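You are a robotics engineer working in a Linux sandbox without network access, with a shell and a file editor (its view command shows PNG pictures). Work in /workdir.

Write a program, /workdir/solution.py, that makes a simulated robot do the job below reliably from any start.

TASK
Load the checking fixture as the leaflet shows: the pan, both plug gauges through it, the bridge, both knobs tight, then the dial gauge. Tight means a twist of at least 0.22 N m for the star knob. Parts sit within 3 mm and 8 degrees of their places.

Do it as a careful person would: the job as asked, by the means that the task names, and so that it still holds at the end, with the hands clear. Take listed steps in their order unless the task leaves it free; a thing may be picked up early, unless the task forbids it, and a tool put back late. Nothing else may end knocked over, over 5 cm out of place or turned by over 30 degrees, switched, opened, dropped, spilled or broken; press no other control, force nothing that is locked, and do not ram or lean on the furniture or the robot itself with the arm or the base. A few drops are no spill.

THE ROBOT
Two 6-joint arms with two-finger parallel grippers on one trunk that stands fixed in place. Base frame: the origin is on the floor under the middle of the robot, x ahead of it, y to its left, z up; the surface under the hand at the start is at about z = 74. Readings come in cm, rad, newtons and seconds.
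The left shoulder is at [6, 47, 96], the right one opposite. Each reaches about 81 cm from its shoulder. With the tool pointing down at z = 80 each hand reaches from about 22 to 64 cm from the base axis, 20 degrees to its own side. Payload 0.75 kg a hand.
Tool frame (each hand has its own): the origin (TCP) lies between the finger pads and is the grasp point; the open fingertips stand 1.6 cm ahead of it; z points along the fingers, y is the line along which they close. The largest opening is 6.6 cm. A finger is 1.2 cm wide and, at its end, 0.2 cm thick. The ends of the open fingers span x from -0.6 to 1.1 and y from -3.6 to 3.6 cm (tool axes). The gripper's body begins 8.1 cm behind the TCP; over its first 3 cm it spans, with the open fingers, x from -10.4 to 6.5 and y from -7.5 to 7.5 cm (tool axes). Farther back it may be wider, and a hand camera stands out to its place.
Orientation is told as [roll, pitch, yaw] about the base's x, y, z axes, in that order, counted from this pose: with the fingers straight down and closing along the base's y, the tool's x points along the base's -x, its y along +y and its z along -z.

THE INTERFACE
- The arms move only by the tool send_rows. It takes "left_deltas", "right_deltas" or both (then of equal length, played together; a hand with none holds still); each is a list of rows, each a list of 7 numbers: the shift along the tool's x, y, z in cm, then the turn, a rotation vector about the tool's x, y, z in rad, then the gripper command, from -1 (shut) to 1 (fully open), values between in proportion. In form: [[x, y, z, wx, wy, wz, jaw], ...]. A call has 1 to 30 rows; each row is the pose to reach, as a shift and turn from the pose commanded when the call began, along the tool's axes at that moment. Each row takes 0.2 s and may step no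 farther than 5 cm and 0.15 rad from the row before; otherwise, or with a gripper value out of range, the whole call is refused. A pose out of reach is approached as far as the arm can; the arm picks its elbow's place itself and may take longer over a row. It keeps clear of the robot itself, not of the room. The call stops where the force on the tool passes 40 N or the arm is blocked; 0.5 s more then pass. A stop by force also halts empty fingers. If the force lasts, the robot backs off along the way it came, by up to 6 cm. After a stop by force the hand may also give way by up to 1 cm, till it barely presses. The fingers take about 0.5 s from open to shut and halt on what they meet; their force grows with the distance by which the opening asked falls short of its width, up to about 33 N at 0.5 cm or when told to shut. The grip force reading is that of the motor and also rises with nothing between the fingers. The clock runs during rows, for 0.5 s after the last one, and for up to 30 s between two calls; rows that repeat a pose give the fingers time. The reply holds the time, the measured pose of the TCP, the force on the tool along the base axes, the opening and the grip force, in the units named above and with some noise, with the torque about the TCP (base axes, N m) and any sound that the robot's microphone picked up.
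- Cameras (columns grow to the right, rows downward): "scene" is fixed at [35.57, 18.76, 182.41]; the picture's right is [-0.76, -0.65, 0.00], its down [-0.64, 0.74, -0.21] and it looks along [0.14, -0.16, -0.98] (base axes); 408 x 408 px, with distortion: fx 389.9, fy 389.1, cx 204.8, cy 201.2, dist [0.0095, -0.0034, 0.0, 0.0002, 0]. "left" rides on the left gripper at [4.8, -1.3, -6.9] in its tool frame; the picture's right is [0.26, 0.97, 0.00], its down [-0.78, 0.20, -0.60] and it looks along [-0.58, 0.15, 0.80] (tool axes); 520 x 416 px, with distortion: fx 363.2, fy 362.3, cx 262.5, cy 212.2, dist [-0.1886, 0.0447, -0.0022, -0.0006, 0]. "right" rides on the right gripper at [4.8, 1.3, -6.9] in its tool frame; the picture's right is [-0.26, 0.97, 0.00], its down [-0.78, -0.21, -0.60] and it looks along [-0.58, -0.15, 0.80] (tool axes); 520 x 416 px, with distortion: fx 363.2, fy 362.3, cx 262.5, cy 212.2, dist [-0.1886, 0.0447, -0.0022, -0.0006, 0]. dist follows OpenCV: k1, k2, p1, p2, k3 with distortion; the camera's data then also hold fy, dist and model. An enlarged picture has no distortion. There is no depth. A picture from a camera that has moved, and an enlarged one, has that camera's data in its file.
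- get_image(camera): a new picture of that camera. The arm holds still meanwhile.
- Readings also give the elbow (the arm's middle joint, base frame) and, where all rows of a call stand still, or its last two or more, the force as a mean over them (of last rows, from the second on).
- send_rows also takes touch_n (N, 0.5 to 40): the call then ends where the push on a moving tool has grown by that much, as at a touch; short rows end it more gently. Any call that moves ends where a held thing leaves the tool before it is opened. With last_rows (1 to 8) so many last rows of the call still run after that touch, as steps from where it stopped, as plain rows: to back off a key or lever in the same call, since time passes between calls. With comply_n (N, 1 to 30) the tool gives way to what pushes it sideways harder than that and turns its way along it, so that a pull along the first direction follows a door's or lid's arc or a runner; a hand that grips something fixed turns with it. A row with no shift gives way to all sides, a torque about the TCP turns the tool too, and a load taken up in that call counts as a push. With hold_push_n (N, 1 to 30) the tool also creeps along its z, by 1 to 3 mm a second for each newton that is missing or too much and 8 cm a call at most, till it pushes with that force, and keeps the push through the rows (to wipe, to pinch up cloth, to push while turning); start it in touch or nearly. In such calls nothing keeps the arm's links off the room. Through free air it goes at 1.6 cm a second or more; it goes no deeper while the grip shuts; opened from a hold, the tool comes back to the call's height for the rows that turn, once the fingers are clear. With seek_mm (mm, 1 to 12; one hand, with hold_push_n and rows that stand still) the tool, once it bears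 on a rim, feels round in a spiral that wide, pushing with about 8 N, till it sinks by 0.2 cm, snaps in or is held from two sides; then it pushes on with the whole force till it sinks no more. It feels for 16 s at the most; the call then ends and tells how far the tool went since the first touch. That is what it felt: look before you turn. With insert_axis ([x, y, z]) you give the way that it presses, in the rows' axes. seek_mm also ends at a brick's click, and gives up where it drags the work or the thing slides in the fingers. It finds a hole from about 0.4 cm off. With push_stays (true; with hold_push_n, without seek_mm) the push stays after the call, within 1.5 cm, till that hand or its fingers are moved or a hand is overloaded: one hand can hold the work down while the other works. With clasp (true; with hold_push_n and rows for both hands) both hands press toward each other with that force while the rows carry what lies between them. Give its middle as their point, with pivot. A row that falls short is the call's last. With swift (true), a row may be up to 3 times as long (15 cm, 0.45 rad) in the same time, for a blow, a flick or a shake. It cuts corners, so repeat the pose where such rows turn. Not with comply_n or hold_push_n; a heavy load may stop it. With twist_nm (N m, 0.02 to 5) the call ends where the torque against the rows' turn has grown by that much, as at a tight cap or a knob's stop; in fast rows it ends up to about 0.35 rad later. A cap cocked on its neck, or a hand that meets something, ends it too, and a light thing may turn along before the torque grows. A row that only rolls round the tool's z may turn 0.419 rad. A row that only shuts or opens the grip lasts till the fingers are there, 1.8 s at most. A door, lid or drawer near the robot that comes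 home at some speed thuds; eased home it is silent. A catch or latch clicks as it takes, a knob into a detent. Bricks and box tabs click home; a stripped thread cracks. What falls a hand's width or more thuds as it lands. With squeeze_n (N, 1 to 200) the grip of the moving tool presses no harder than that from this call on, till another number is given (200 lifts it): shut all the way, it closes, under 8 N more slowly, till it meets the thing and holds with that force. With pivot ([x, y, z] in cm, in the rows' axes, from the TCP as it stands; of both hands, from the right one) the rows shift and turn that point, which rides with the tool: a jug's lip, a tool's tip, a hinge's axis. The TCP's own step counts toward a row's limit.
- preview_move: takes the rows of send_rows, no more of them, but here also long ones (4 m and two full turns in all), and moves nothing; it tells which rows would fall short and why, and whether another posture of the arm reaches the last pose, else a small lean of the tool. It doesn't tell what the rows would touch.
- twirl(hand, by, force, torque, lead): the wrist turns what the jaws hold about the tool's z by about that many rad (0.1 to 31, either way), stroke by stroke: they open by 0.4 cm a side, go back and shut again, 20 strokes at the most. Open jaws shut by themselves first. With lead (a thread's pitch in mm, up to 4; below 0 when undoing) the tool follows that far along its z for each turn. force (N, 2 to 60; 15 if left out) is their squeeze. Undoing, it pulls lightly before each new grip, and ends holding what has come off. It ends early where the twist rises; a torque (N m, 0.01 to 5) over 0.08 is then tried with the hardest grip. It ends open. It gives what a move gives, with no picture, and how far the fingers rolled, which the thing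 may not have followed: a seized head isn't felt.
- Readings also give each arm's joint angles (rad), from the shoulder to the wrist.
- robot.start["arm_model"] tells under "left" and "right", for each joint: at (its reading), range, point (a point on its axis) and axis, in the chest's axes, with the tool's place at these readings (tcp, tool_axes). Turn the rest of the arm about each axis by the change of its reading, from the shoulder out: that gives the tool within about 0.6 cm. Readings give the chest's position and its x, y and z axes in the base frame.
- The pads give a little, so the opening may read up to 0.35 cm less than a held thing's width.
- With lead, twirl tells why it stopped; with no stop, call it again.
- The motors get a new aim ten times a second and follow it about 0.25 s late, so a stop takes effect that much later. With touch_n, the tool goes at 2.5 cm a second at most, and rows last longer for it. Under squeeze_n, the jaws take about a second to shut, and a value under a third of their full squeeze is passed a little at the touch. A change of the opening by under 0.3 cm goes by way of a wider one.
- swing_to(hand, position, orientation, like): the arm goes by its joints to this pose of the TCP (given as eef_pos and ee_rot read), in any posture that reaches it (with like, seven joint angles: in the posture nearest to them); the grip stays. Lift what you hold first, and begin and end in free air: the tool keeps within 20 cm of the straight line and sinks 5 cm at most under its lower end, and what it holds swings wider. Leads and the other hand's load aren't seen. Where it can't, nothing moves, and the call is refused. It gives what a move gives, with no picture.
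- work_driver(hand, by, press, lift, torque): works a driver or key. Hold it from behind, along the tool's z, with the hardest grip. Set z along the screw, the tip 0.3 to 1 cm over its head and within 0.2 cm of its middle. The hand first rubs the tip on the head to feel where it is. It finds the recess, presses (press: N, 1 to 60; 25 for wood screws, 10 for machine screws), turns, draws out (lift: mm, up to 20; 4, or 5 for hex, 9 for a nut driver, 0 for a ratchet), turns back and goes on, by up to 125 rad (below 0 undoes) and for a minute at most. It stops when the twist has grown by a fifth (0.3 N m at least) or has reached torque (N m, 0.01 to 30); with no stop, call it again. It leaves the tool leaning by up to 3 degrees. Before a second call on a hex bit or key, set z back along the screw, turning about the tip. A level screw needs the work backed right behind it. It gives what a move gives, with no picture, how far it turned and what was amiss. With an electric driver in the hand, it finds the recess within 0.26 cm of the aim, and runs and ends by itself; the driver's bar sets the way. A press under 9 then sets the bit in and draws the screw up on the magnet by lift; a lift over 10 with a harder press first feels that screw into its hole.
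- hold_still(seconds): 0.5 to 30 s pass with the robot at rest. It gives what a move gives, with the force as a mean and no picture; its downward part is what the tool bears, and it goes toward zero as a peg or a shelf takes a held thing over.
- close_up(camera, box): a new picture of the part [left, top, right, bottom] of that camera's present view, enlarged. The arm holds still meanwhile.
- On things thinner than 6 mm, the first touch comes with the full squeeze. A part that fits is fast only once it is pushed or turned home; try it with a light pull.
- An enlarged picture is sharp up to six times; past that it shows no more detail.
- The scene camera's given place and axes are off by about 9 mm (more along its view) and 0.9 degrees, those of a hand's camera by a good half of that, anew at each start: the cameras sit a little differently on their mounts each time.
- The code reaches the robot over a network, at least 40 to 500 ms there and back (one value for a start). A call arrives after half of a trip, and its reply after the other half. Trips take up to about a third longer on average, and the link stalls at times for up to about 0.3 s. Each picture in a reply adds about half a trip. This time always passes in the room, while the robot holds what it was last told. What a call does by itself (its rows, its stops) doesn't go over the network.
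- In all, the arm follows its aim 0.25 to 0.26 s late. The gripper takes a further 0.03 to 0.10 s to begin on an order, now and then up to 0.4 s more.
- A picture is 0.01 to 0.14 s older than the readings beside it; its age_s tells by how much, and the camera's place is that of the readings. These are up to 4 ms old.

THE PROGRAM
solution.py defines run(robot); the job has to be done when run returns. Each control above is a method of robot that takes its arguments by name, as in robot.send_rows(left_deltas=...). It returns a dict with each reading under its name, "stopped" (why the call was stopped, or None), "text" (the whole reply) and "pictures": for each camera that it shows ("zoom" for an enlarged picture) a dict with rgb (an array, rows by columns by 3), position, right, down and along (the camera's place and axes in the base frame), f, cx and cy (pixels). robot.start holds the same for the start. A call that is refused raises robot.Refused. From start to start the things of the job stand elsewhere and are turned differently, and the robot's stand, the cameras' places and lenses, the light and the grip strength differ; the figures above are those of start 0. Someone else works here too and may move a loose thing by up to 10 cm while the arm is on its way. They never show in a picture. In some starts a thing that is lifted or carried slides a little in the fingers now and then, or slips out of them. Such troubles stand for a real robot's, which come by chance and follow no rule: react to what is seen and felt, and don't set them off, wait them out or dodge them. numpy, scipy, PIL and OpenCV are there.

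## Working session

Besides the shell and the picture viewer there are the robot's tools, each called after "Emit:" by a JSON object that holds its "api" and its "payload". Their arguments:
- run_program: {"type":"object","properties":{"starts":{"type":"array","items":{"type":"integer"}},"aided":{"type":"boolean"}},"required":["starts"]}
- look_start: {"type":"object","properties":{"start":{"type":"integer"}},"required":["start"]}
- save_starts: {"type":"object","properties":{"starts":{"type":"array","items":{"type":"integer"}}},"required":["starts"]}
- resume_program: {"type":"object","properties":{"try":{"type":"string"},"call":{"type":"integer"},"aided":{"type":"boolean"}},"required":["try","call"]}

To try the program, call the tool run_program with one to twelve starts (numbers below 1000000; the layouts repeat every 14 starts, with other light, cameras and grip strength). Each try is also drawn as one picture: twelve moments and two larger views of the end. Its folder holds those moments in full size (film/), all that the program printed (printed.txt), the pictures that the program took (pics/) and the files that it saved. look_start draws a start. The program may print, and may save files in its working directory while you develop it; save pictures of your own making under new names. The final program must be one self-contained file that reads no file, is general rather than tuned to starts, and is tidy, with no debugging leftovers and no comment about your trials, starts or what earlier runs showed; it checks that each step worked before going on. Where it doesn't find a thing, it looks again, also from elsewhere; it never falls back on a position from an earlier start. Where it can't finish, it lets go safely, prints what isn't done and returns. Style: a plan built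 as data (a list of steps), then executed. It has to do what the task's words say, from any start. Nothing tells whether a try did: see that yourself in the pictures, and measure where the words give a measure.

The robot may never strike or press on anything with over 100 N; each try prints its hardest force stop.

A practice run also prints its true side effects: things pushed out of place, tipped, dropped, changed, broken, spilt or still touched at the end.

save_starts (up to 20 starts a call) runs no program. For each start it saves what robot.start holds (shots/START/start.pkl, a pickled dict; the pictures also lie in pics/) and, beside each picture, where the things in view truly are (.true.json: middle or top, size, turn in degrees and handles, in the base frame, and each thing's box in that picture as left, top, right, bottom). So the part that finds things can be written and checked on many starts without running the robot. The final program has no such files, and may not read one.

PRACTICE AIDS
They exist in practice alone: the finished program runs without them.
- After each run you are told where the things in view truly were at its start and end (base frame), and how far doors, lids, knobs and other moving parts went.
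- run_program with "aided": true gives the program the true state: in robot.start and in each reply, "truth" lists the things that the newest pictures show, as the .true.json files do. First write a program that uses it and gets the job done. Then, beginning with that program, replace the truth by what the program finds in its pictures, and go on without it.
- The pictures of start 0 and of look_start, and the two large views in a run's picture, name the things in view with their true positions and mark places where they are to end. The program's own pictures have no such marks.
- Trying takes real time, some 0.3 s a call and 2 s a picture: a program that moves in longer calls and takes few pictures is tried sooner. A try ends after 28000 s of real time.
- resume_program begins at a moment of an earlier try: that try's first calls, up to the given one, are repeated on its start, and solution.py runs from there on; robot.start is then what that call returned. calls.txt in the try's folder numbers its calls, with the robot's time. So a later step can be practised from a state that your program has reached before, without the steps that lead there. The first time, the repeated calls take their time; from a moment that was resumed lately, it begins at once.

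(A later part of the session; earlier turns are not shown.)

```bash
cd /workdir && cat src/j_job.py; cat dev/hook.py exp/main.py exp/drop.py dev/t7.py dev/off.py
```

```text
# ---------------------------------------------------------------- the job
class Seat:
    """Where in the fixture a kind of part goes."""

    def __init__(self, kind, at):
        self.kind, self.at = kind, np.array(at)


THREAD = 0.7                        # a knob slips onto its stud until this much of the way is left to screw
LEAD = 0.125 / (2 * np.pi)          # and then sinks this much for each rad
TWIST = 0.28                        # N m that a knob has to hold against, with a margin over what is asked
KNOB_FOOT = BUSH_TOP + 2.8 + BRIDGE_TOP
SEATS = {"pan": Seat(PAN, (0, 0, BUSH_TOP)),
         "round plug": Seat(ROUND_PLUG, (*ROUND_AT, BUSH_TOP + PAN_FLOOR - 1.2)),
         "square plug": Seat(SQUARE_PLUG, (*SQUARE_AT, BUSH_TOP + PAN_FLOOR - 1.2)),
         "bridge": Seat(BRIDGE, (0, 0, BUSH_TOP + 2.8)),
         "left knob": Seat(KNOB, (0, STUD_Y, KNOB_FOOT + THREAD)),
         "right knob": Seat(KNOB, (0, -STUD_Y, KNOB_FOOT + THREAD)),
         "dial": Seat(DIAL, (0, 0, KNOB_FOOT - 3.78))}
TIPS = np.array([0.0, 0.0, 1.0])    # where a knob's grip sits between the fingers while they turn it


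class Job(Handler):
    def __init__(self, robot):
        super().__init__(robot)
        self.seated = {}

    def seat(self, name):
        return self.fixture.pose @ pose(p=SEATS[name].at)

    def loose(self, kinds=LOOSE):
        return [t for t in self.besides(*self.seated.values()) if t.kind in kinds]

    def cost(self, part, name, aside=False):
        route = Route(self, part, self.seat(name), aside)
        route.first()
        return route.total

    def first_seat(self, part):
        return next(name for name, seat in SEATS.items() if seat.kind is part.kind and name not in self.seated)

    def sits(self, part, name):
        """Whether a part, as last seen, is in a seat."""
        seat = self.seat(name)
        return (np.linalg.norm(part.middle - apply(seat, part.shape.centre)) < 0.3
                and min(gap(part.pose, seat @ turn)[1] for turn in HANDLING[part.kind].alike) < 0.13)

    def move(self, part, name, aside=False):
        """Takes a part one grip farther on its way. Tells whether that put it into its seat."""
        seat, arm = self.seat(name), next((arm for arm in self.arms if arm.held is part), None)
        if arm is None:
            route = Route(self, part, seat, aside)
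            choice = route.first()
            arm = self.arms[choice[1]] if choice else self.nearest_arm(part.middle)
            self.inspect(arm, part, arm.joints(route.tool(choice)) if choice else None)
            if self.sits(part, name):
                return True
            route = Route(self, part, seat, aside)
            choice = route.first()
            if choice is None:
                self.make_room(part)
                raise Trouble(f"the {part.kind.name} was hemmed in")
            arm = self.arms[choice[1]]
            self.pick(route, choice)
        return self.put(arm, seat, aside) and self.sits(part, name)

    def make_room(self, part):
        """Takes the nearest loose thing away from a part that can't be gripped, or else slides the part clear."""
        near = {t: room_between([part], [t], 4.0) for t in self.loose() if t is not part}
        for other in sorted(near, key=near.get):
            if near[other] < 4.0 and np.isfinite(self.cost(other, self.first_seat(other), aside=True)):
                self.move(other, self.first_seat(other), aside=True)
                return
        walls = [b for b in self.obstacles(part) if b.shape is not BENCH]
        if not (HANDLING[part.kind].drags and self.drag(part, walls) or self.shove(part, walls)):
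            raise Trouble(f"there is no way to take the {part.kind.name}")

    def free_hands(self, keep=None):
        """Sets down what the hands hold, except for one kind of part."""
        for arm in self.arms:
            if arm.held and arm.held.kind is not keep:
                self.move(arm.held, self.first_seat(arm.held), aside=True)

    def fetch_early(self):
        """Brings into the open each part that the loaded fixture would put out of easy reach."""
        self.free_hands()
        if self.missing():
            self.survey()
        lying, later = {part: part.local for part in self.loose()}, {}
        for name, seat in SEATS.items():
            costs = {part: self.cost(part, name) for part in self.loose([seat.kind]) if part not in later}
            part = min(costs, key=costs.get)
            later[part], part.local = (name, costs[part]), self.seat(name)
        for part, local in lying.items():
            part.local = local
        for part, (name, cost) in later.items():
            if cost > 2.5 and self.cost(part, name, aside=True) <= cost - 1.0:
                self.move(part, name, aside=True)

    def install(self, name):
        """Takes a part to its seat, in as many grips as that takes, and sees that it sits there."""
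        kind = SEATS[name].kind
        self.free_hands(keep=kind)
        for _ in range(6):
            if not self.loose([kind]):
                self.survey([kind])
            parts = [arm.held for arm in self.arms if arm.held] or self.loose([kind])
            part = parts[0] if len(parts) == 1 else min(parts, key=lambda p: self.cost(p, name))
            if self.move(part, name):
                self.seated[name] = part
                return
        raise Trouble(f"the {kind.name} gets no nearer to its seat")

    # the knobs
    def stroke(self, centre):
        """The longest turn that a hand can give a knob: the arm, its tool's poses on the way, and the turn's axis in the tool."""
        options, around = [], spins(72, -4 * np.pi)
        for arm in self.arms:
            inward = np.cross(unit((centre - arm.shoulder) * [1, 1, 0]), EZ)
            for tip, lean in [(t, 0) for t in range(9)] + [(6, l * i) for l in range(12, 49, 4) for i in SIDES]:
                grip = grip_at(0 * EZ, EY, lean)[:3, :3]
                tools = pose(rot(inward * np.radians(tip)), centre) @ around @ pose(grip, -grip @ TIPS)
                strain, q = arm.strain(tools), arm.joints(tools)
                runs, count = ndimage.label(np.isfinite(strain[1:] + strain[:-1]) & (np.abs(np.diff(q, axis=0)).max(1) < 0.5))
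                if count:
                    run = np.nonzero(runs == np.bincount(runs)[1:].argmax() + 1)[0][1:]
                    merit = np.log(len(run) + 0.01) - tip / 30 - abs(lean) / 45 - 0.8 * strain[run].max(initial=0)
                    options.append((merit, arm, tools[run], grip.T @ -EZ))
        obstacles = [b for b in self.obstacles() if b not in self.seated.values() and b is not self.fixture]
        for _, arm, tools, axis in sorted(options, key=lambda o: -o[0]):
            if len(tools) > 3 and all(self.room(arm, q, obstacles, 1.0) >= 1.0 for q in arm.joints(tools[::2])):
                return arm, tools, axis
        raise Trouble("no hand has room to turn the knob")

    def turn_knob(self, arm, tools, axis, left, tight):
        """Turns a knob stroke by stroke till what is left of its way is gone, or, if it is to be tight, till it
        holds against the twist stroke after stroke. Returns how much of the way is left, and whether it got done."""
        span, rolls, held = (len(tools) - 1) * np.pi / 18, axis[2] > 0.999, 0
        for _ in range(80):
            arm.settle(shifted(tools[0], EZ * max(left, 0)), TIPS, 0.2)
            arm.set_jaws(0.0)
            if not 2.7 < arm.width < 3.6 or left < -0.4:
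                break
            near = held or tight and left < span * LEAD
            pace = 0.08 if near else 0.35 if rolls else 0.11
            before, turn = arm.q[5], min(span, 28 * pace, np.inf if tight else max(left / LEAD, pace))
            aims = arm.spin(axis, TIPS, turn, pace)
            roll = aims[-1, 5] - arm.aim[5]
            if not arm.play(aims, twist_nm=TWIST):
                turn *= np.clip((arm.q[5] - before) / roll, 0, 1)
            left, held = left - LEAD * turn, held + 1 if "torque" in arm.stop else 0
            arm.rest()
            arm.set_jaws(5.6)
            if not arm.aim_known:
                arm.renew_aim()
            if held > (1 if turn < 0.35 else 3) or not tight and left < 0.01:
                return left, True
            if rolls:
                arm.play([arm.aim + np.eye(6)[5] * (arm.joints(tools[0])[5] - arm.q[5])] * 2)
            else:
                path = arm.joints(pose(p=EZ * (max(left, 0) + 0.3)) @ tools)
                arm.glide(path[np.abs(path[:, 5] - arm.q[5]).argmin()::-1], 0.9)
        arm.set_jaws(5.6)
        return left, False

    def way_left(self, arm, name):
        """How far above the bridge a knob is seen to stand on its stud; None if it isn't made out there."""
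        knob = self.seated[name]
        views, scene, found = self.close_looks(arm, knob), self.besides(knob), []
        for drop, turn in product(np.linspace(0, THREAD, 3), spins(3, np.pi / 3)):
            twin = Thing(KNOB, shifted(self.seat(name), -EZ * drop) @ turn)
            found.append((refine(twin, views, scene, levels=(2.2, 7), doubt=0.3) if views else 0.0, twin))
        score, twin = max(found, key=lambda t: t[0])
        off = twin.middle - apply(self.seat(name), twin.shape.centre)
        return off[2] + THREAD if score > SEEN and np.hypot(*off[:2]) < 0.4 else None

    def screw(self, name, tight):
        """Runs a knob down its stud as far as the bridge, and perhaps on till it is tight."""
        if name not in self.seated:
            self.install(name)
        knob, down = self.seated[name], shifted(self.seat(name), -EZ * THREAD)
        left = knob.pose[2, 3] - down[2, 3]
        left = THREAD if left > THREAD - 0.2 else max(left, 0.0)
        arm, tools, axis = self.stroke(down[:3, 3] + EZ * (1.45 + left))
        self.park(self.other(arm))
        arm.opening = 5.6
        self.travel(arm, arm.solve(shifted(tools[0], EZ * 4.0), TIPS, arm.joints(tools[0])))
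        arm.glide(arm.column(tools[0], TIPS, [3.0, 2.0, 1.0, 0.3]), 0.15)
        left, done = self.turn_knob(arm, pose(p=-EZ * left) @ tools, axis, left, tight)
        knob.local = shifted(down, EZ * max(left, 0))
        self.rise(arm, 4.0)
        seen = self.way_left(arm, name)
        if seen is None and not done:
            del self.seated[name]
            self.forget(knob, "is off its stud")
        left = left if seen is None else seen
        if left > (0.2 if tight else 0.1):
            knob.local = shifted(down, EZ * left)
            raise Trouble(f"the {name} isn't down on the bridge yet")
        if not done:
            raise Trouble(f"the {name} still turns")

    # the end
    def withdraw(self):
        for arm in self.arms:
            self.park(arm)

    def look_over(self):
        """Takes the hands away, and sees that every part that shows from overhead is still in its seat."""
        self.withdraw()
        view = self.look(None, self.fixture.middle, 30.0)
        for name, part in self.seated.items():
            edges = Edges(view, part, self.things, 3.0)
            if len(edges.uv) > 12:
                edges.search(4)
                if edges.match(3.0)[2].mean() < SEEN - 0.1:
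                    raise Trouble(f"the {name} isn't seen in its seat")

    def recover(self):
        """After a trouble: a part that has left the fingers has to be found anew."""
        for arm in self.arms:
            if arm.held:
                arm.rest()
                if arm.width < 0.07:
                    self.things.remove(arm.held)
                    arm.held = None

    def attempt(self, action, *args, tries=14):
        """Does a step, taking it up again after each trouble. Tells whether it got done."""
        for _ in range(tries):
            try:
                self.recover()
                action(self, *args)
                return True
            except (Trouble, self.robot.Refused) as trouble:
                print("Trying again:", trouble)
        return False


PLAN = [
    ("find the fixture", Job.find_fixture),
    ("calibrate the left arm", Job.calibrate, "left"),
    ("calibrate the right arm", Job.calibrate, "right"),
    ("get all parts within reach", Job.fetch_early),
    ("seat the pan", Job.install, "pan"),
    ("put the round plug gauge through the pan", Job.install, "round plug"),
    ("put the square plug gauge through the pan", Job.install, "square plug"),
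    ("lay the bridge over the studs", Job.install, "bridge"),
    ("put the left knob on its stud", Job.install, "left knob"),
    ("run the left knob down", Job.screw, "left knob", False),
    ("put the right knob on its stud", Job.install, "right knob"),
    ("tighten the right knob", Job.screw, "right knob", True),
    ("tighten the left knob", Job.screw, "left knob", True),
    ("stand the dial gauge in the bridge", Job.install, "dial"),
    ("check the loaded fixture", Job.look_over),
]


def run(robot):
    job = Job(robot)
    for number, (_, action, *args) in enumerate(PLAN):
        if not job.attempt(action, *args):
            job.attempt(Job.free_hands, tries=3)
            job.attempt(Job.withdraw, tries=2)
            print("Not done:", "; ".join(step[0] for step in PLAN[number:]))
            return
    print("The fixture is loaded.")


# ================= dev hooks (not part of the final program)
import pickle, time, os, io, glob, traceback, sys
np.set_printoptions(precision=2, suppress=True, linewidth=200)
cv2.setNumThreads(1)
G = globals()
class Spy:
    def __init__(s, robot):
        s._r, s.start, s.Refused, s.n, s.t = robot, robot.start, robot.Refused, 0, robot.start.get('time_s', 0)
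        s.calls = open('calls_dev.txt', 'w', buffering=1); s.last = robot.start
    def __getattr__(s, name):
        f = getattr(s._r, name)
        def g(**kw):
            s.n += 1
            r = f(**kw)
            if 'time_s' in r and 'left_eef_pos' in r:
                s.t = r['time_s']; s.last = r
                h = kw.get('hand') or ('left' if 'left_deltas' in kw else 'right')
                s.calls.write(f"{s.n} {s.t} {name} {h} n{len(kw.get(h+'_deltas',[]))} p{r[h+'_eef_pos']} F{r[h+'_wrist_force']} T{r[h+'_wrist_torque']} w{r[h+'_gripper_width']} g{r[h+'_grip_force']} q{r[h+'_joint angles']}\n")
                extra = [l for l in r['text'].split('\n') if not l.startswith(('time_s', 'left_', 'right_', 'chest', 'left joints allow', 'right joints allow', 'stops so far', 'stopped in'))]
                if extra or r['stopped'] and 'torque grew' not in r['stopped']: log('  !', name, r['stopped'], extra)
            return r
        return g
SPY = None; LOGF = None; PIC = [0]
def log(*a):
    print(f'[{SPY.n} {SPY.t:.0f}s]', *a, file=LOGF)
def overlay(view, bodies, scene):
    im = (255 * (view.rgb / 255.) ** .75).astype(np.uint8)
    for b in bodies:
        e = Edges(view, b, scene)
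        if not len(e.uv): continue
        e.search(4); w = e.match(2.0)[2]
        for p, k in zip(e.uv, w):
            cv2.circle(im, tuple(np.round(p * 16).astype(int).tolist()), 14, (0, 255, 255) if k > .3 else (255, 0, 0), -1, cv2.LINE_AA, 4)
    out = np.zeros((416, im.shape[1], 3), np.uint8); out[:im.shape[0]] = im[:416]
    return out
def shot(tag, views, bodies, scene):
    os.makedirs('dbg', exist_ok=True)
    cv2.imwrite(f'dbg/{SPY.n:04d}_{tag}.jpg', np.hstack([overlay(v, bodies, scene) for v in views])[:, :, ::-1], [1, 90])
class P(pickle.Pickler):
    def persistent_id(s, o):
        if isinstance(o, Spy): return 'SPY'
        return NAMES.get(id(o))
class U(pickle.Unpickler):
    def persistent_load(s, n): return eval(n, G)
NAMES = {}
for _k, _v in list(G.items()):
    if isinstance(_v, (Shape, Kind)) or (isinstance(_v, type) and _v.__module__ == Body.__module__ and _k[0] != '_'):
        NAMES[id(_v)] = _k
        if isinstance(_v, Kind): NAMES[id(_v.shape)] = _k + '.shape'
for _k in SIDES: NAMES[id(FINGERS[_k])] = f'FINGERS[{_k}]'
View.__getstate__ = lambda s: (cv2.imencode('.jpg', s.rgb, [1, 97, cv2.IMWRITE_JPEG_SAMPLING_FACTOR, cv2.IMWRITE_JPEG_SAMPLING_FACTOR_444])[1], s.f, s.centre, s.camera, s.tint, s.arms)
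View.__setstate__ = lambda s, st: View.__init__(s, st[0] if st[0].ndim == 3 else cv2.imdecode(st[0], 1), *st[1:])
def dump(name, obj):
    os.makedirs('dbg', exist_ok=True)
    with open(f'dbg/{name}.pkl', 'wb') as f: P(f).dump(obj)
def key_of(r): return '_'.join(f'{x:.0f}' for x in (r['time_s'], *r['left_eef_pos'], *r['right_eef_pos']))
def checkpoint(cell, tag):
    cell.arms[0].rest()
    dump(f'ck_{SPY.n:04d}', (cell, SPY.n, {k: SPY.last[k] for k in ('time_s', 'left_eef_pos', 'right_eef_pos')}))
    log('CHECKPOINT', tag)
def restore():
    cell, SPY.n, _ = U(open(open('/workdir/dev/resume.txt').read().strip(), 'rb')).load()
    log('resumed', _, {k: SPY.start[k] for k in _})
    return cell
def desc(b):
    t = b.pose
    return f'{b.kind.name[:6]} {b.middle} tilt {np.degrees(np.arccos(np.clip(t[2,2],-1,1))):.1f}'
def tw(t):
    x = twist(t); return f'{x[:3]*10}mm {np.degrees(x[3:])}deg'
def after(cls, name):
    def deco(h):
        f = getattr(cls, name)
        def g(self, *a, **k):
            it = h(self, *a, **k); next(it)
            try: r = f(self, *a, **k)
            except Trouble:
                LAST['draw'] = False
                if name in ('inspect', 'check_unmoved'): shot('FAIL' + name, LOOKS[-2:], [a[1]], self.things); log('fail', name, desc(a[1]), LAST.get('score'))
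                raise
            try: it.send(r)
            except StopIteration: pass
            return r
        setattr(cls, name, g)
    return deco
@after(Cell, 'find')
def _(c, kind, ov, arm=None):
    r = yield
    log('find', kind.name, desc(c.things[-1]) if r else 'NONE')
@after(Cell, 'sight')
def _(c, arm, rough):
    r = yield
    if not r: log('sight failed', arm.name)
@after(Cell, 'calibrate')
def _(c, hand):
    yield
    arm = c.arms[HANDS.index(hand)]
    res = np.array([twist(inv(seen) @ (arm.mount if q is None else arm.tool_at(q + arm.offsets) @ arm.mount)) for q, seen, w in arm.sightings])
    chi = [float(np.square(w @ r).sum().round()) * (-1 if q is None else 1) for r, (q, _, w) in zip(res, arm.sightings)]
    e = arm.errors; log('calibrated', arm.name, 'base', e[:3], np.degrees(e[3:6]), 'off', np.degrees(e[6:12]), 'mount', e[12:15], np.degrees(e[15:]), 'chi', chi)
@after(Handler, 'inspect')
def _(c, arm, part, toward=None):
    b = part.middle
    yield
    views = LOOKS[-2:]
    log('inspect', arm.name, desc(part), 'moved', part.middle - b, f'low {part.lowest - TABLE:.2f} score {agreement(views, part, c.things):.2f}')
    shot('inspect', views, [part], c.things)
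@after(Route, 'first')
def _(r):
    yield
    def d(x):
        T = r.tool(x); g = r.grips[x[3]]
        return f'{HANDS[x[1]][0]}@{x[0] if x[0] < r.source else "s" + str(x[0] - r.source)}({T[0,3]:.0f},{T[1,3]:.0f}) lean{np.degrees(np.arccos(np.clip(-T[2,2],-1,1))):.0f} a{np.degrees(np.arccos(np.clip(-g[2,2],-1,1))):.0f} o{r.openings[x]-r.widths[x[3]]:.1f} c{r.costs[x]:.1f}'
    log('route', r.part.kind.name[:6], f'{r.total:.1f}', ' > '.join(map(d, r.easiest()[1])))
@after(Handler, 'pick')
def _(c, route, choice):
    yield
    log('picked', route.part.kind.name, 'width', c.arms[choice[1]].width, 'of', route.widths[choice[3]])
LOOKS = []; LAST = {}
@after(Handler, 'check_unmoved')
def _(*a):
    yield
@after(Cell, 'look')
def _(c, *a, **k):
    v = yield
    LOOKS.append(v); del LOOKS[:-3]
    if LAST.get('keep'):
        f = io.BytesIO(); P(f).dump((c, LOOKS, LAST['keep'][-1])); LAST['state'] = f.getvalue()
def keeper(name):
    f = getattr(Handler, name)
    def g(c, *a):
        LAST.setdefault('keep', []).append(a); LAST['state'] = None
        try: return f(c, *a)
        finally:
            LAST['keep'].pop()
            if LAST['state'] and LOGF is not sys.stdout: os.makedirs('dbg', exist_ok=True); open(f'dbg/{SPY.n:04d}_{name}.pkl', 'wb').write(LAST['state'])
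            LAST['state'] = None
    setattr(Handler, name, g)
for _n in ('gauge_grip', 'locate', 'inspect', 'check_unmoved'): keeper(_n)
_agreement = agreement
def agreement(views, body, scene):
    s = _agreement(views, body, scene); LAST['score'] = s
    if LAST.get('draw'): LAST['im'] = [overlay(v, [body], scene) for v in views]
    return s
def save(tag, ims):
    os.makedirs('dbg', exist_ok=True); cv2.imwrite(f'dbg/{SPY.n:04d}_{tag}.jpg', np.hstack(ims)[:, :, ::-1], [1, 90])
@after(Handler, 'gauge_grip')
def _(c, arm, watcher):
    part = arm.held; b = inv(arm.grip.pose) @ part.pose; LAST['draw'] = True
    ok = yield
    LAST['draw'] = False
    log('gauge', 'W' if watcher else 'S', desc(part), f"score {LAST['score']:.2f}", 'change', tw(inv(arm.grip.pose) @ part.pose @ inv(b)) if ok else 'REJECTED')
    save('gauge', LAST['im'])
@after(Handler, 'locate')
def _(c, part, target, cams):
    b = part.middle
    yield
    log('located', desc(part), 'in fixture', apply(inv(c.fixture.pose), part.pose[:3, 3]), 'moved', part.middle - b, f"score {LAST['score']:.2f}")
    shot('locate', LOOKS[-len(cams):], [part], c.things)
@after(Arm, 'settle')
def _(arm, goal, point, within=0):
    n = SPY.n
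    yield
    log('settle', SPY.n - n, (apply(arm.tool.pose, point) - apply(goal, point)) * 10)
SCREW = []
@after(Job, 'screw')
def _(c, name, tight):
    SCREW[:] = [c, name]
    yield
    SCREW.clear()
@after(Job, 'way_left')
def _(c, arm, name):
    r = yield
    k = c.seated[name]
    log('way_left', name, r, 'reckoned', k.pose[2, 3] - c.seat(name)[2, 3] + THREAD); shot('wayleft', LOOKS[-2:], [k], c.things); dump(f'{SPY.n:04d}_wayleft', (c, LOOKS, (arm, name)))
@after(Job, 'turn_knob')
def _(c, arm, tools, axis, left, tight):
    TURNS[:] = ['']
    r = yield
    log('turned', r, TURNS.pop())
TURNS = []
@after(Job, 'look_over')
def _(c):
    yield
    shot('over', LOOKS[-1:], list(c.seated.values()), c.things); dump('over', (c, LOOKS))
@after(Arm, 'play')
def _(arm, aims, **k):
    q0, w0 = arm.q, arm.width
    r = yield
    if TURNS and 'twist_nm' in k:
        TURNS[0] += f" {np.degrees(abs(arm.q[5] - q0[5])):.0f}:{arm.twist * 100:.0f}{'T' if 'torque' in arm.stop else 'X' if arm.stop else ''}" + (f'(w{arm.width})' if arm.width < 3 else '')
@after(Job, 'stroke')
def _(c, centre):
    arm, tools, axis = yield
    log('stroke', arm.name, (len(tools) - 1) * 10, axis, 'lean', np.degrees(np.arccos(-tools[[0, len(tools) // 2, -1], 2, 2])))
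@after(Job, 'sits')
def _(c, part, name, lower=0.0):
    r = yield
    d = part.middle - apply(c.seat(name), part.shape.centre) + EZ * lower
    if np.linalg.norm(d) < 3: log('sits', name, r, d * 10)
_print = print
def print(*a, **k):
    if 'file' in k or LOGF is None or LOGF is sys.stdout: return _print(*a, **k)
    log('PRINT', *a)
@after(Arm, 'trim')
def _(arm, goal, point, within, lever=1.0):
    n = SPY.n
    yield
    q = arm.q.copy(); q[1] = arm.solve(goal, point, lever=lever)[1]; t = arm.tool_at(q)
    log('trim', SPY.n - n, 'calls; miss', (apply(t, point) - apply(goal, point)) * 10, np.degrees(rotvec(t[:3, :3] @ goal[:3, :3].T)), f'above {(apply(arm.tool.pose, point) - apply(goal, point))[2]:.2f}')
@after(Handler, 'press_down')
def _(c, arm, goal, point, entry, lever):
    n = SPY.n; PRESS[:] = [goal, point]
    r = yield
    PRESS.clear(); log('press', SPY.n - n, f'calls; above {r:.2f} off', (apply(arm.tool.pose, point) - apply(goal, point)) * 10, np.degrees(rotvec(arm.tool.pose[:3, :3] @ goal[:3, :3].T)), 'F', SPY.last[arm.name + '_wrist_force'])
@after(Arm, 'follow')
def _(arm, path):
    q0 = arm.q
    yield
    SPY.calls.write(f'     moved {np.degrees(path[-1] - q0)} miss {np.degrees(arm.q - path[-1])} lag {np.degrees(arm.reading - arm.aim)}\n')
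PRESS = []
@after(Arm, 'urge')
def _(arm, q, moving):
    q0 = arm.q
    yield
    SPY.calls.write(f'     urged {np.degrees(q - q0)} went {np.degrees(arm.q - q0)} lag {np.degrees(arm.reading - arm.aim)}\n')
    if PRESS:
        goal, point = PRESS
        SPY.calls.write(f"     P {SPY.n} {(apply(arm.tool.pose, point) - apply(goal, point)) * 10} {np.degrees(rotvec(arm.tool.pose[:3, :3] @ goal[:3, :3].T))} Fz {SPY.last[arm.name + '_wrist_force'][2]}\n")
def truth(name):
    return [(t['centre'], t['yaw'], t['tilt']) + tuple((k, v) for k, v in t.items() if k not in ('name', 'centre', 'yaw', 'tilt', 'size', 'box', 'foot_top_z')) for t in SPY.last.get('truth', []) if name in t['name']]
def start_dev(robot):
    global SPY, LOGF
    SPY = Spy(robot); LOGF = open('log.txt', 'w', buffering=1)
    return SPY
def run(robot):
    spy=start_dev(robot)
    try:
        if robot.start['time_s']>1: job=restore()
        else: job=Job(spy); job.step=0
        while job.step<len(PLAN):
            title,action,*args=PLAN[job.step]; log('STEP',title)
            if not job.attempt(getattr(Job,action.__name__),*args):
                job.attempt(Job.free_hands, tries=3); job.attempt(Job.withdraw, tries=2)
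                log('NOT DONE',title); _print('NOT DONE',title); return
            job.step+=1
            if job.step>2: checkpoint(job,title)
        log('ALL DONE'); _print('ALL DONE')
    except Exception:
        log(traceback.format_exc()); _print('CRASH')
DROP={}
_follow=Arm.follow
def follow(arm,path):
    part=arm.held
    if part is not None and len(path)>9 and DROP.get(part.kind,0)>0:
        end=arm.tool_at(path[-1]); job=DROP['job']
        if np.abs((end[:3,3]-job.fixture.middle)[:2]/[9,15]).max()<1 and np.linalg.norm((end-arm.tool.pose)[:2,3])>8:
            DROP[part.kind]-=1; rng=DROP['rng']
            if rng.random()<0.4:
                k=int(len(path)*rng.uniform(0.62,1.0))
                if not _follow(arm,path[:k]): return False
                log('PRINT INJECT drop',desc(part),apply(inv(job.fixture.pose),part.middle))
                arm.set_jaws(min(arm.width+2.5,OPEN)); arm.set_jaws(0.0); return False
    return _follow(arm,path)
Arm.follow=follow
@after(Job,'find_fixture')
def _(job):
    yield
    DROP.update({k:LOOSE.count(k) for k in LOOSE},job=job,rng=np.random.default_rng(int(abs(job.overhead.local[0,3])*1000)))
def run(robot):
    spy=start_dev(robot)
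    try:
        if robot.start['time_s']>1: job=restore()
        else: job=Job(spy); job.step=0
        while job.step<len(PLAN):
            title,action,*args=PLAN[job.step]; log('STEP',title)
            if not job.attempt(getattr(Job,action.__name__),*args):
                job.attempt(Job.free_hands, tries=3); job.attempt(Job.withdraw, tries=2)
                log('NOT DONE',title); _print('NOT DONE',title); return
            job.step+=1
            if job.step>2: checkpoint(job,title)
        log('ALL DONE'); _print('ALL DONE')
    except Exception:
        log(traceback.format_exc()); _print('CRASH')
from off import *
import json
def pic(run,n):
    p=json.load(open(f'/workdir/runs/{run}/pics/{n}.json')); p['rgb']=cv2.imread(f'/workdir/runs/{run}/pics/{n}.png')[:,:,::-1].copy(); return p
if __name__=='__main__':
  for d in sorted(glob.glob('/workdir/runs/015_*')):
    run=os.path.basename(d); ns=[os.path.basename(f)[:-4] for f in sorted(glob.glob(d+'/pics/*zoom.png'))]
    s=pic(run,'000_scene'); tint=tint_of(s); p=pic(run,ns[1]); t0=time.time()
    v=View(p['rgb'],p['f'],(p['cx']-.5,p['cy']-.5),Body(parent=Body(None,camera_pose(s))),tint)
    sc,t=search(FIXTURE,[v],[],v.size/2,(0,0,2)); rs=[register(v,t@k,3.0) for k in spins(2)]
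    b=max(rs,key=lambda r:r[0]); r2=register(v,b[1].pose,1e-3)
    print(run,round(sc,2),[round(r[0],2) for r in rs],tw(b[1].pose),'|',round(r2[0],2),tw(inv(v.camera.pose)@r2[2]),round(time.time()-t0,1))
import sys; sys.path.insert(0,'/workdir/dev')
from util import *

for f in sorted(glob.glob('/workdir/src/*.py'))+['/workdir/dev/hook.py']: exec(compile(open(f).read(),f,'exec'))
_src=open('/workdir/dev/shapefit.py').read()
exec(_src[_src.index('from scipy.spatial import cKD'):].replace('def overlay','def overlay2'))
class _S: n=0; t=0
SPY=_S(); LOGF=sys.stdout
def ld(p): return U(open('/workdir/runs/'+p,'rb')).load()
```

```bash
cd /workdir && cat src/d_vision.py; cat src/b_solids.py
```

```text
# ---------------------------------------------------------------- fitting models to pictures
# Paint as (log red/green, log blue/green): its hue, the spread of that, and its least strength.
PAINT = {"blue": ((-0.39, 0.31), 0.45, 0.26), "green": ((-0.66, -0.4), 0.45, 0.22),
         "yellow": ((0.17, -1.0), 0.3, 0.45), "orange": ((0.62, -0.95), 0.3, 0.62),
         "wood": ((0.24, -0.36), 0.4, 0.18), "brass": ((0.28, -1.0), 0.5, 0.2)}
DARKNESS = np.array([{"hole": 2, "black": 1, "finger": 1, "white": -1, "rim": -1}.get(m, 0) for m in MATERIALS])


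def step_up(x, at, width):
    return 0.5 + 0.5 * np.tanh((x - at) / width)


class View:
    """An undistorted picture, the body of the camera that took it, and the arms' bodies as they then stood."""

    def __init__(self, rgb, f, centre, camera, tint=(0.0, 0.0), arms=()):
        self.rgb, self.f, self.centre = rgb, f, np.array(centre, float)
        self.camera, self.tint, self.arms = camera, tint, list(arms)
        self.size = np.array(rgb.shape[1::-1])
        self.smooth = cv2.GaussianBlur(rgb.astype(np.float32), (0, 0), 0.8)
        log = np.log(self.smooth + 10)
        self.light = np.log(self.smooth.mean(2) + 10)
        self.chroma = np.dstack([log[..., 0] - log[..., 1], log[..., 2] - log[..., 1]]) - np.float32(tint)
        strength = np.hypot(self.chroma[..., 0], self.chroma[..., 1])
        hue = np.arctan2(self.chroma[..., 1], self.chroma[..., 0])
        self.like = np.ones((len(MATERIALS),) + hue.shape, np.float32)
        for name, ((u, v), spread, least) in PAINT.items():
            off = np.abs(wrap(hue - float(np.arctan2(v, u))))
            self.like[MAT[name]] = step_up(strength, least, least / 3) * step_up(-off, -spread, spread / 3)
        self.smaller = {}

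    def shrunk(self, by):
        if by == 1:
            return self
        if by not in self.smaller:
            w, h = self.size // by
            rgb = cv2.resize(self.rgb[:h * by, :w * by], (w, h), interpolation=cv2.INTER_AREA)
            self.smaller[by] = View(rgb, self.f / by, (self.centre + 0.5) / by - 0.5, self.camera, self.tint, self.arms)
        return self.smaller[by]

    def scale(self, point):
        """Pixels to the cm at a point."""
        return self.f / np.linalg.norm(point - self.eye)

    def at_grain(self, grain, point):
        return self.shrunk(max(1, round(self.scale(point) / grain)))

    def pixels(self):
        return np.stack(np.meshgrid(np.arange(self.size[0]), np.arange(self.size[1])), -1)

    @property
    def eye(self):
        return self.camera.pose[:3, 3]

    def project(self, pts):
        p = apply(inv(self.camera.pose), pts)
        return self.centre + self.f * p[..., :2] / np.maximum(p[..., 2:], 1e-3)

    def rays(self, uv):
        d = (np.asarray(uv, float) - self.centre) / self.f
        return unit(np.concatenate([d, np.ones_like(d[..., :1])], -1)) @ self.camera.pose[:3, :3].T

    def on_level(self, uv, z):
        d = self.rays(uv)
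        return self.eye + d * ((z - self.eye[2]) / d[..., 2:])

    def inside(self, uv, margin=0):
        return ((uv >= margin) & (uv <= self.size - 1 - margin)).all(-1)

    def border(self, a, b, mat_a, mat_b):
        """How well (0 to 1) pixels a and b look like two sides of a border between these materials."""
        def index(uv):
            uv = np.rint(uv).astype(np.int32)
            return np.clip(uv[..., 1], 0, self.size[1] - 1) * self.size[0] + np.clip(uv[..., 0], 0, self.size[0] - 1)
        a, b = index(a), index(b)
        light, chroma, like = self.light.ravel(), self.chroma.view(np.complex64).ravel(), self.like.ravel()
        mat_a, mat_b = mat_a[:, None], mat_b[:, None]
        lighter = light[a] - light[b]
        contrast = lighter ** 2 + np.abs(chroma[a] - chroma[b]) ** 2
        score = contrast / (contrast + 0.03)
        order = np.sign(DARKNESS[mat_b] - DARKNESS[mat_a]).astype(np.float32)
        score *= np.clip(1 + 6 * order * lighter, 0.1, 1)
        for own, other, mat, beside in ((a, b, mat_a, mat_b), (b, a, mat_b, mat_a)):
            score *= 0.15 + 0.85 * like[mat * light.size + own]
            exclusive = (mat >= MAT["blue"]) & (beside != MAT["hole"]) & (beside != MAT["any"])
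            exclusive &= (mat != MAT["wood"]) | (beside != MAT["steel"])
            score *= 1 - np.float32(0.6) * exclusive * like[mat * light.size + other]
        return score


class Edges:
    """The borders between materials that a body should show in a view."""

    def __init__(self, view, body, scene, side=2.0):
        t, eye = body.pose, view.eye
        local, tangents = body.shape.outline(apply(inv(t), eye))
        pts = apply(t, local)
        uv = view.project(pts)
        keep = view.inside(uv, 3)
        local, pts, uv = local[keep], pts[keep], uv[keep]
        along = unit(view.project(pts + 0.01 * tangents[keep] @ t[:3, :3].T) - uv)
        normal = along[:, ::-1] * [1, -1]
        bodies = [body] + [b for b in scene + view.arms if b is not body]
        rays = view.rays(np.vstack([uv, uv - side * normal, uv + side * normal,
                                    uv - 0.1 * normal, uv + 0.1 * normal]))
        depth, material, _ = (x.reshape(5, -1) for x in cast(bodies, eye, rays))
        keep = (depth[0] > np.linalg.norm(pts - eye, axis=1) - 0.04) & (material[1] != material[2])
        keep &= ((material[3:] == material[1:3]) | (material[3:] == MAT["rim"])).all(0)
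        keep &= (DARKNESS[material[1]] != 1) | (DARKNESS[material[2]] != 1)
        keep = np.nonzero(keep)[0]
        cells = np.floor(uv[keep] / max(1.0, 0.8 * body.shape.step * view.scale(body.middle))) @ [1, 4096]
        keep = keep[np.sort(np.unique(cells, return_index=True)[1])]
        self.view, self.body, self.side = view, body, side
        self.local, self.uv, self.normal = local[keep], uv[keep], normal[keep]
        self.mat_a, self.mat_b = material[1, keep], material[2, keep]

    def scores(self, shifts, pick=slice(None)):
        """Border scores of the points, moved by shifts (pixels)."""
        uv, d = self.uv[pick, None] + shifts, self.side * self.normal[pick, None]
        return self.view.border(uv - d, uv + d, self.mat_a[pick], self.mat_b[pick])

    def search(self, reach):
        """Finds the likeliest three borders along each point's normal."""
        s = np.arange(-reach - 2, reach + 3)
        shifts = s[None, :, None] * self.normal[:, None]
        along = (self.normal[:, ::-1] * [1, -1])[:, None]
        colour = sum(cv2.remap(self.view.smooth, (self.uv[:, None] + shifts + k * along).astype(np.float32), None,
                               cv2.INTER_LINEAR, borderMode=cv2.BORDER_REPLICATE) for k in (-1.5, 0, 1.5))
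        slope = np.linalg.norm(colour[:, 2:] - colour[:, :-2], axis=2)
        before, here, after = slope[:, :-2], slope[:, 1:-1], slope[:, 2:]
        score = self.scores(shifts[:, 2:-2]) * ((here >= before) & (here > after))
        place = s[2:-2] + np.clip(0.5 * (after - before) / (2 * here - before - after + 1e-6), -0.5, 0.5)
        best = np.argsort(-score, axis=1)[:, :3]
        self.score, self.place = np.take_along_axis(score, best, 1), np.take_along_axis(place, best, 1)

    def match(self, spread):
        """Offset (pixels) to the best border near each point as things now stand, and its weight."""
        pts = apply(self.body.pose, self.local)
        off = self.place - ((self.view.project(pts) - self.uv) * self.normal).sum(1)[:, None]
        self.noise = np.hypot(0.5, 0.012 * self.view.f / np.linalg.norm(pts - self.view.eye, axis=1))
        weight = self.score / (1 + (off / np.maximum(spread, 2.5 * self.noise)[:, None]) ** 2) ** 2
        best = weight.argmax(1)[:, None]
        return pts, np.take_along_axis(off, best, 1)[:, 0], np.take_along_axis(weight, best, 1)[:, 0]


def agreement(views, body, scene):
    """Share of a body's expected borders that the views show, in the direction where they show least."""
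    shown, expected = np.zeros((2, 2)), 4 * np.eye(2)
    for view in views:
        edges = Edges(view, body, scene)
        if len(edges.uv):
            edges.search(4)
            shown += edges.normal.T @ (edges.normal * edges.match(2.0)[2][:, None])
            expected += edges.normal.T @ edges.normal
    return float(np.linalg.eigvals(np.linalg.solve(expected, shown)).real.min())


def slide(view, bodies, scene, reach, most=250):
    """The shift in the picture (up to reach pixels) that suits the bodies' borders best, and its score."""
    shifts = np.mgrid[-reach:reach + 1, -reach:reach + 1].reshape(2, -1).T
    sets = [Edges(view, body, scene, 1.3) for body in bodies]
    count = sum(len(e.uv) for e in sets)
    if count < 6:
        return np.zeros(2), 0.0
    score = np.vstack([e.scores(shifts[None], slice(None, None, 1 + count // most)) for e in sets]).mean(0)
    return shifts[score.argmax()].astype(float), float(score.max())


def fit(pairs, scene, free, reaches=(10, 5, 3)):
    """Moves the free bodies until the (view, body) pairs agree with the pictures.

    free maps a body to how far it may be off: three shifts and three turns along its own axes.
    Returns what the pictures alone tell about those numbers (an information matrix)."""
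    slot = {body: 6 * i for i, body in enumerate(free)}
    origin = {body: body.local.copy() for body in free}
    stiffness = 1 / np.concatenate([np.asarray(s, float) for s in free.values()]) ** 2
    told = np.zeros((len(stiffness),) * 2)
    for reach in reaches:
        sets = [e for e in (Edges(view, body, scene) for view, body in pairs) if len(e.uv)]
        for edges in sets:
            edges.search(reach)
        for spread in reach * np.array([1.0, 0.7, 0.5, 0.35, 0.3]):
            told, pull = np.zeros_like(told), np.zeros(len(told))
            for edges in sets:
                pts, off, weight = edges.match(spread)
                cam = edges.view.camera.pose
                p = apply(inv(cam), pts)
                g = np.column_stack([edges.normal, -(edges.normal * p[:, :2]).sum(1) / p[:, 2]])
                g = (g * edges.view.f / p[:, 2:]) @ cam[:3, :3].T
                jac = np.zeros((len(pts), len(told)))
                for sign, line in ((1, edges.body.lineage()), (-1, edges.view.camera.lineage())):
                    for body in line:
                        if body in slot:
                            t = body.pose
                            rows = np.hstack([g @ t[:3, :3], np.cross(pts - t[:3, 3], g) @ t[:3, :3]])
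                            jac[:, slot[body]:slot[body] + 6] += sign * rows
                weight = weight ** 1.5 / (2 * edges.noise) ** 2
                told += jac.T @ (jac * weight[:, None])
                pull += jac.T @ (off * weight)
            moved = np.concatenate([twist(inv(origin[body]) @ body.local) for body in free])
            step = np.linalg.solve(told + np.diag(stiffness), pull - stiffness * moved)
            for body, i in slot.items():
                body.local = body.local @ pose(rot(step[i + 3:i + 6]), step[i:i + 3])
    return told


# ---------------------------------------------------------------- solid models
MATERIALS = ["table", "steel", "rim", "white", "black", "finger", "hole", "any",
             "blue", "green", "yellow", "orange", "wood", "brass"]
MAT = {name: i for i, name in enumerate(MATERIALS)}


def lathe(material, profile, at=(0, 0)):
    """Cones along z through the (radius, z) points of a profile."""
    return [(material, np.array([*at, z0, z1, r0, r1], float))
            for (r0, z0), (r1, z1) in zip(profile, profile[1:]) if z1 > z0]


def slab(material, profile, at=(0, 0)):
    """Rectangular pieces along z through the (half x, half y, z) points of a profile."""
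    return [(material, np.array([[at[0] + i * x, at[1] + j * y, z] for x, y, z in pair
                                 for i in (-1, 1) for j in (-1, 1)], float))
            for pair in zip(profile, profile[1:])]


def disc(material, radius, z, at=(0, 0), layer=1):
    return lathe(material, [(radius, z), (radius, z + 0.003 * layer)], at)


def patch(material, half, z, at=(0, 0), layer=1):
    return slab(material, [(half, half, z), (half, half, z + 0.003 * layer)], at)


class Shape:
    """A union of convex pieces (cones and polyhedra) with points along their edges."""

    def __init__(self, pieces, step=0.25):
        self.step = step
        cones = [(m, p) for m, p in pieces if p.ndim == 1]
        hulls = [(m, p) for m, p in pieces if p.ndim == 2]
        self.cones = np.array([p for _, p in cones]).reshape(-1, 6)
        self.material = np.array([MAT[m] for m, _ in cones + hulls])
        planes, edges = [], {}
        for x, y, z0, z1, r0, r1 in self.cones:
            for r, z in ((r0, z0), (r1, z1))[int(z1 - z0 < 0.02):]:
                a = np.linspace(0, 2 * np.pi, max(10, int(2 * np.pi * r / step)), endpoint=False)
                out = np.column_stack([np.cos(a), np.sin(a), 0 * a])
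                edges[x, y, z, r] = ([x, y, z] + r * out, np.cross(EZ, out))
        for _, corners in hulls:
            faces = np.unique(ConvexHull(corners).equations.round(5), axis=0)
            planes.append(faces)
            on = np.abs(corners @ faces[:, :3].T + faces[:, 3]) < 1e-3
            if np.ptp(corners[:, 2]) < 0.02:
                on[corners[:, 2] < corners[:, 2].max()] = False
            for i, j in zip(*np.nonzero(np.triu(on.astype(int) @ on.T >= 2, 1))):
                a, b = corners[i], corners[j]
                length = np.linalg.norm(b - a)
                n = int(round(min(length / step, 8 + length / step / 3)))
                if n:
                    s = (np.arange(n)[:, None] + 0.5) / n
                    edges[tuple((a + b).round(3))] = (a + s * (b - a), np.tile((b - a) / length, (n, 1)))
        most = max([len(p) for p in planes], default=1)
        self.planes = np.array([np.vstack([p, p[[0] * (most - len(p))]]) for p in planes]).reshape(-1, most, 4)
        self.points = np.vstack([p for p, _ in edges.values()])
        self.tangents = np.vstack([t for _, t in edges.values()])
        self.centre, self.half = (self.points.min(0) + self.points.max(0)) / 2, np.ptp(self.points, axis=0) / 2
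        self.radius = np.linalg.norm(self.points - self.centre, axis=1).max() + step
        counts = np.round((self.cones[:, 3] - self.cones[:, 2]) / step).astype(int)
        self.flanks = np.repeat(self.cones, counts, axis=0)
        self.along = np.concatenate([(np.arange(n) + 0.5) / n for n in counts] + [[]])

    def outline(self, eye):
        """Edge points and their tangents, with the cones' flanks as seen from the eye."""
        x, y, z0, z1, r0, r1 = self.flanks.T
        slope = (r1 - r0) / (z1 - z0)
        c = (r0 + slope * (eye[2] - z0)) / (np.hypot(eye[0] - x, eye[1] - y) + 1e-9)
        ok = np.abs(c) < 1
        r, z = r0 + (r1 - r0) * self.along, z0 + (z1 - z0) * self.along
        points, tangents = [self.points], [self.tangents]
        for side in (-1, 1):
            a = np.arctan2(eye[1] - y, eye[0] - x) + side * np.arccos(np.clip(c, -1, 1))
            points.append(np.column_stack([x + r * np.cos(a), y + r * np.sin(a), z])[ok])
            tangents.append(np.column_stack([slope * np.cos(a), slope * np.sin(a), 1 + 0 * a])[ok])
        return np.vstack(points), np.vstack(tangents)

    def cast(self, eye, rays):
        """Distance to the first hit of each ray (inf for none) and the material there."""
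        hits = []
        with np.errstate(all="ignore"):
            if len(self.cones):
                x, y, z0, z1, r0, r1 = self.cones.T
                dx, dy, dz = (rays[:, i, None] + 1e-12 for i in range(3))
                ta, tb = (z0 - eye[2]) / dz, (z1 - eye[2]) / dz
                ta, tb = np.minimum(ta, tb), np.maximum(ta, tb)
                slope = (r1 - r0) / (z1 - z0)
                ox, oy, r, dr = eye[0] - x, eye[1] - y, r0 + slope * (eye[2] - z0), slope * dz
                a, b, c = dx * dx + dy * dy - dr * dr, ox * dx + oy * dy - r * dr, ox * ox + oy * oy - r * r
                t = (-b - np.sqrt(b * b - a * c)) / a
                t = np.where((t >= ta) & (t <= tb), t, np.inf)
                hits.append(np.where((a * ta + 2 * b) * ta + c <= 0, ta, t))
            if len(self.planes):
                rate = self.planes[..., :3] @ rays.T + 1e-12
                t = -(self.planes[..., :3] @ eye + self.planes[..., 3])[..., None] / rate
                enter, leave = np.where(rate < 0, t, -np.inf).max(1), np.where(rate > 0, t, np.inf).min(1)
                hits.append(np.where(enter <= leave, enter, np.inf).T)
        hits = np.hstack(hits)
        hits[hits <= 0] = np.inf
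        return hits.min(1), self.material[hits.argmin(1)]

    def distance(self, pts):
        """About how far points lie outside the shape (negative inside)."""
        out = np.full(len(pts), np.inf)
        if len(self.cones):
            x, y, z0, z1, r0, r1 = self.cones.T
            z = pts[:, 2:]
            side = np.hypot(pts[:, :1] - x, pts[:, 1:2] - y) - r0 - (r1 - r0) * np.clip((z - z0) / (z1 - z0), 0, 1)
            end = np.maximum(z0 - z, z - z1)
            out = np.where((side > 0) & (end > 0), np.hypot(side, end), np.maximum(side, end)).min(1)
        if len(self.planes):
            out = np.minimum(out, (self.planes[..., :3] @ pts.T + self.planes[..., 3:]).max(1).min(0))
        return out


class Body:
    """A frame, perhaps with a shape, placed in the room or on another body."""

    def __init__(self, shape=None, local=None, parent=None):
        self.shape, self.parent = shape, parent
        self.local = np.eye(4) if local is None else local

    @property
    def pose(self):
        return self.local if self.parent is None else self.parent.pose @ self.local

    @property
    def middle(self):
        return apply(self.pose, self.shape.centre)

    @property
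    def lowest(self):
        t = self.pose
        return (self.shape.points @ t[2, :3]).min() + t[2, 3]

    def lineage(self):
        return [self] + ([] if self.parent is None else self.parent.lineage())

    def attach(self, parent):
        t = self.pose
        self.parent, self.local = parent, t if parent is None else inv(parent.pose) @ t


def cast(bodies, eye, rays):
    """Distance, material and index of the body that each ray meets first (-1: none)."""
    depth = np.full(len(rays), np.inf)
    material, which = np.zeros(len(rays), int), np.full(len(rays), -1)
    for k, body in enumerate(bodies):
        t = body.pose
        local_eye, local_rays = (eye - t[:3, 3]) @ t[:3, :3], rays @ t[:3, :3]
        to = body.shape.centre - local_eye
        near = np.nonzero(to @ to - (local_rays @ to) ** 2 < body.shape.radius ** 2)[0]
        if len(near):
            d, m = body.shape.cast(local_eye, local_rays[near])
            first = d < depth[near]
            depth[near[first]], material[near[first]], which[near[first]] = d[first], m[first], k
    return depth, material, which


def room_between(movers, obstacles, most=3.0):
    """The least distance between two sets of bodies, or most if it is more."""
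    placed = [(b.shape, b.pose, b.middle) for b in obstacles]
    for mover in movers:
        t, middle = mover.pose, mover.middle
        for shape, other, other_middle in placed:
            if np.linalg.norm(middle - other_middle) - mover.shape.radius - shape.radius > most:
                continue
            relative = inv(other) @ t
            for solid, pts in ((shape, apply(relative, mover.shape.points)), (mover.shape, apply(inv(relative), shape.points))):
                pts = pts[(np.abs(pts - solid.centre) - solid.half).max(1) < max(most, 0)]
                if len(pts):
                    most = min(most, solid.distance(pts).min())
    return most
```

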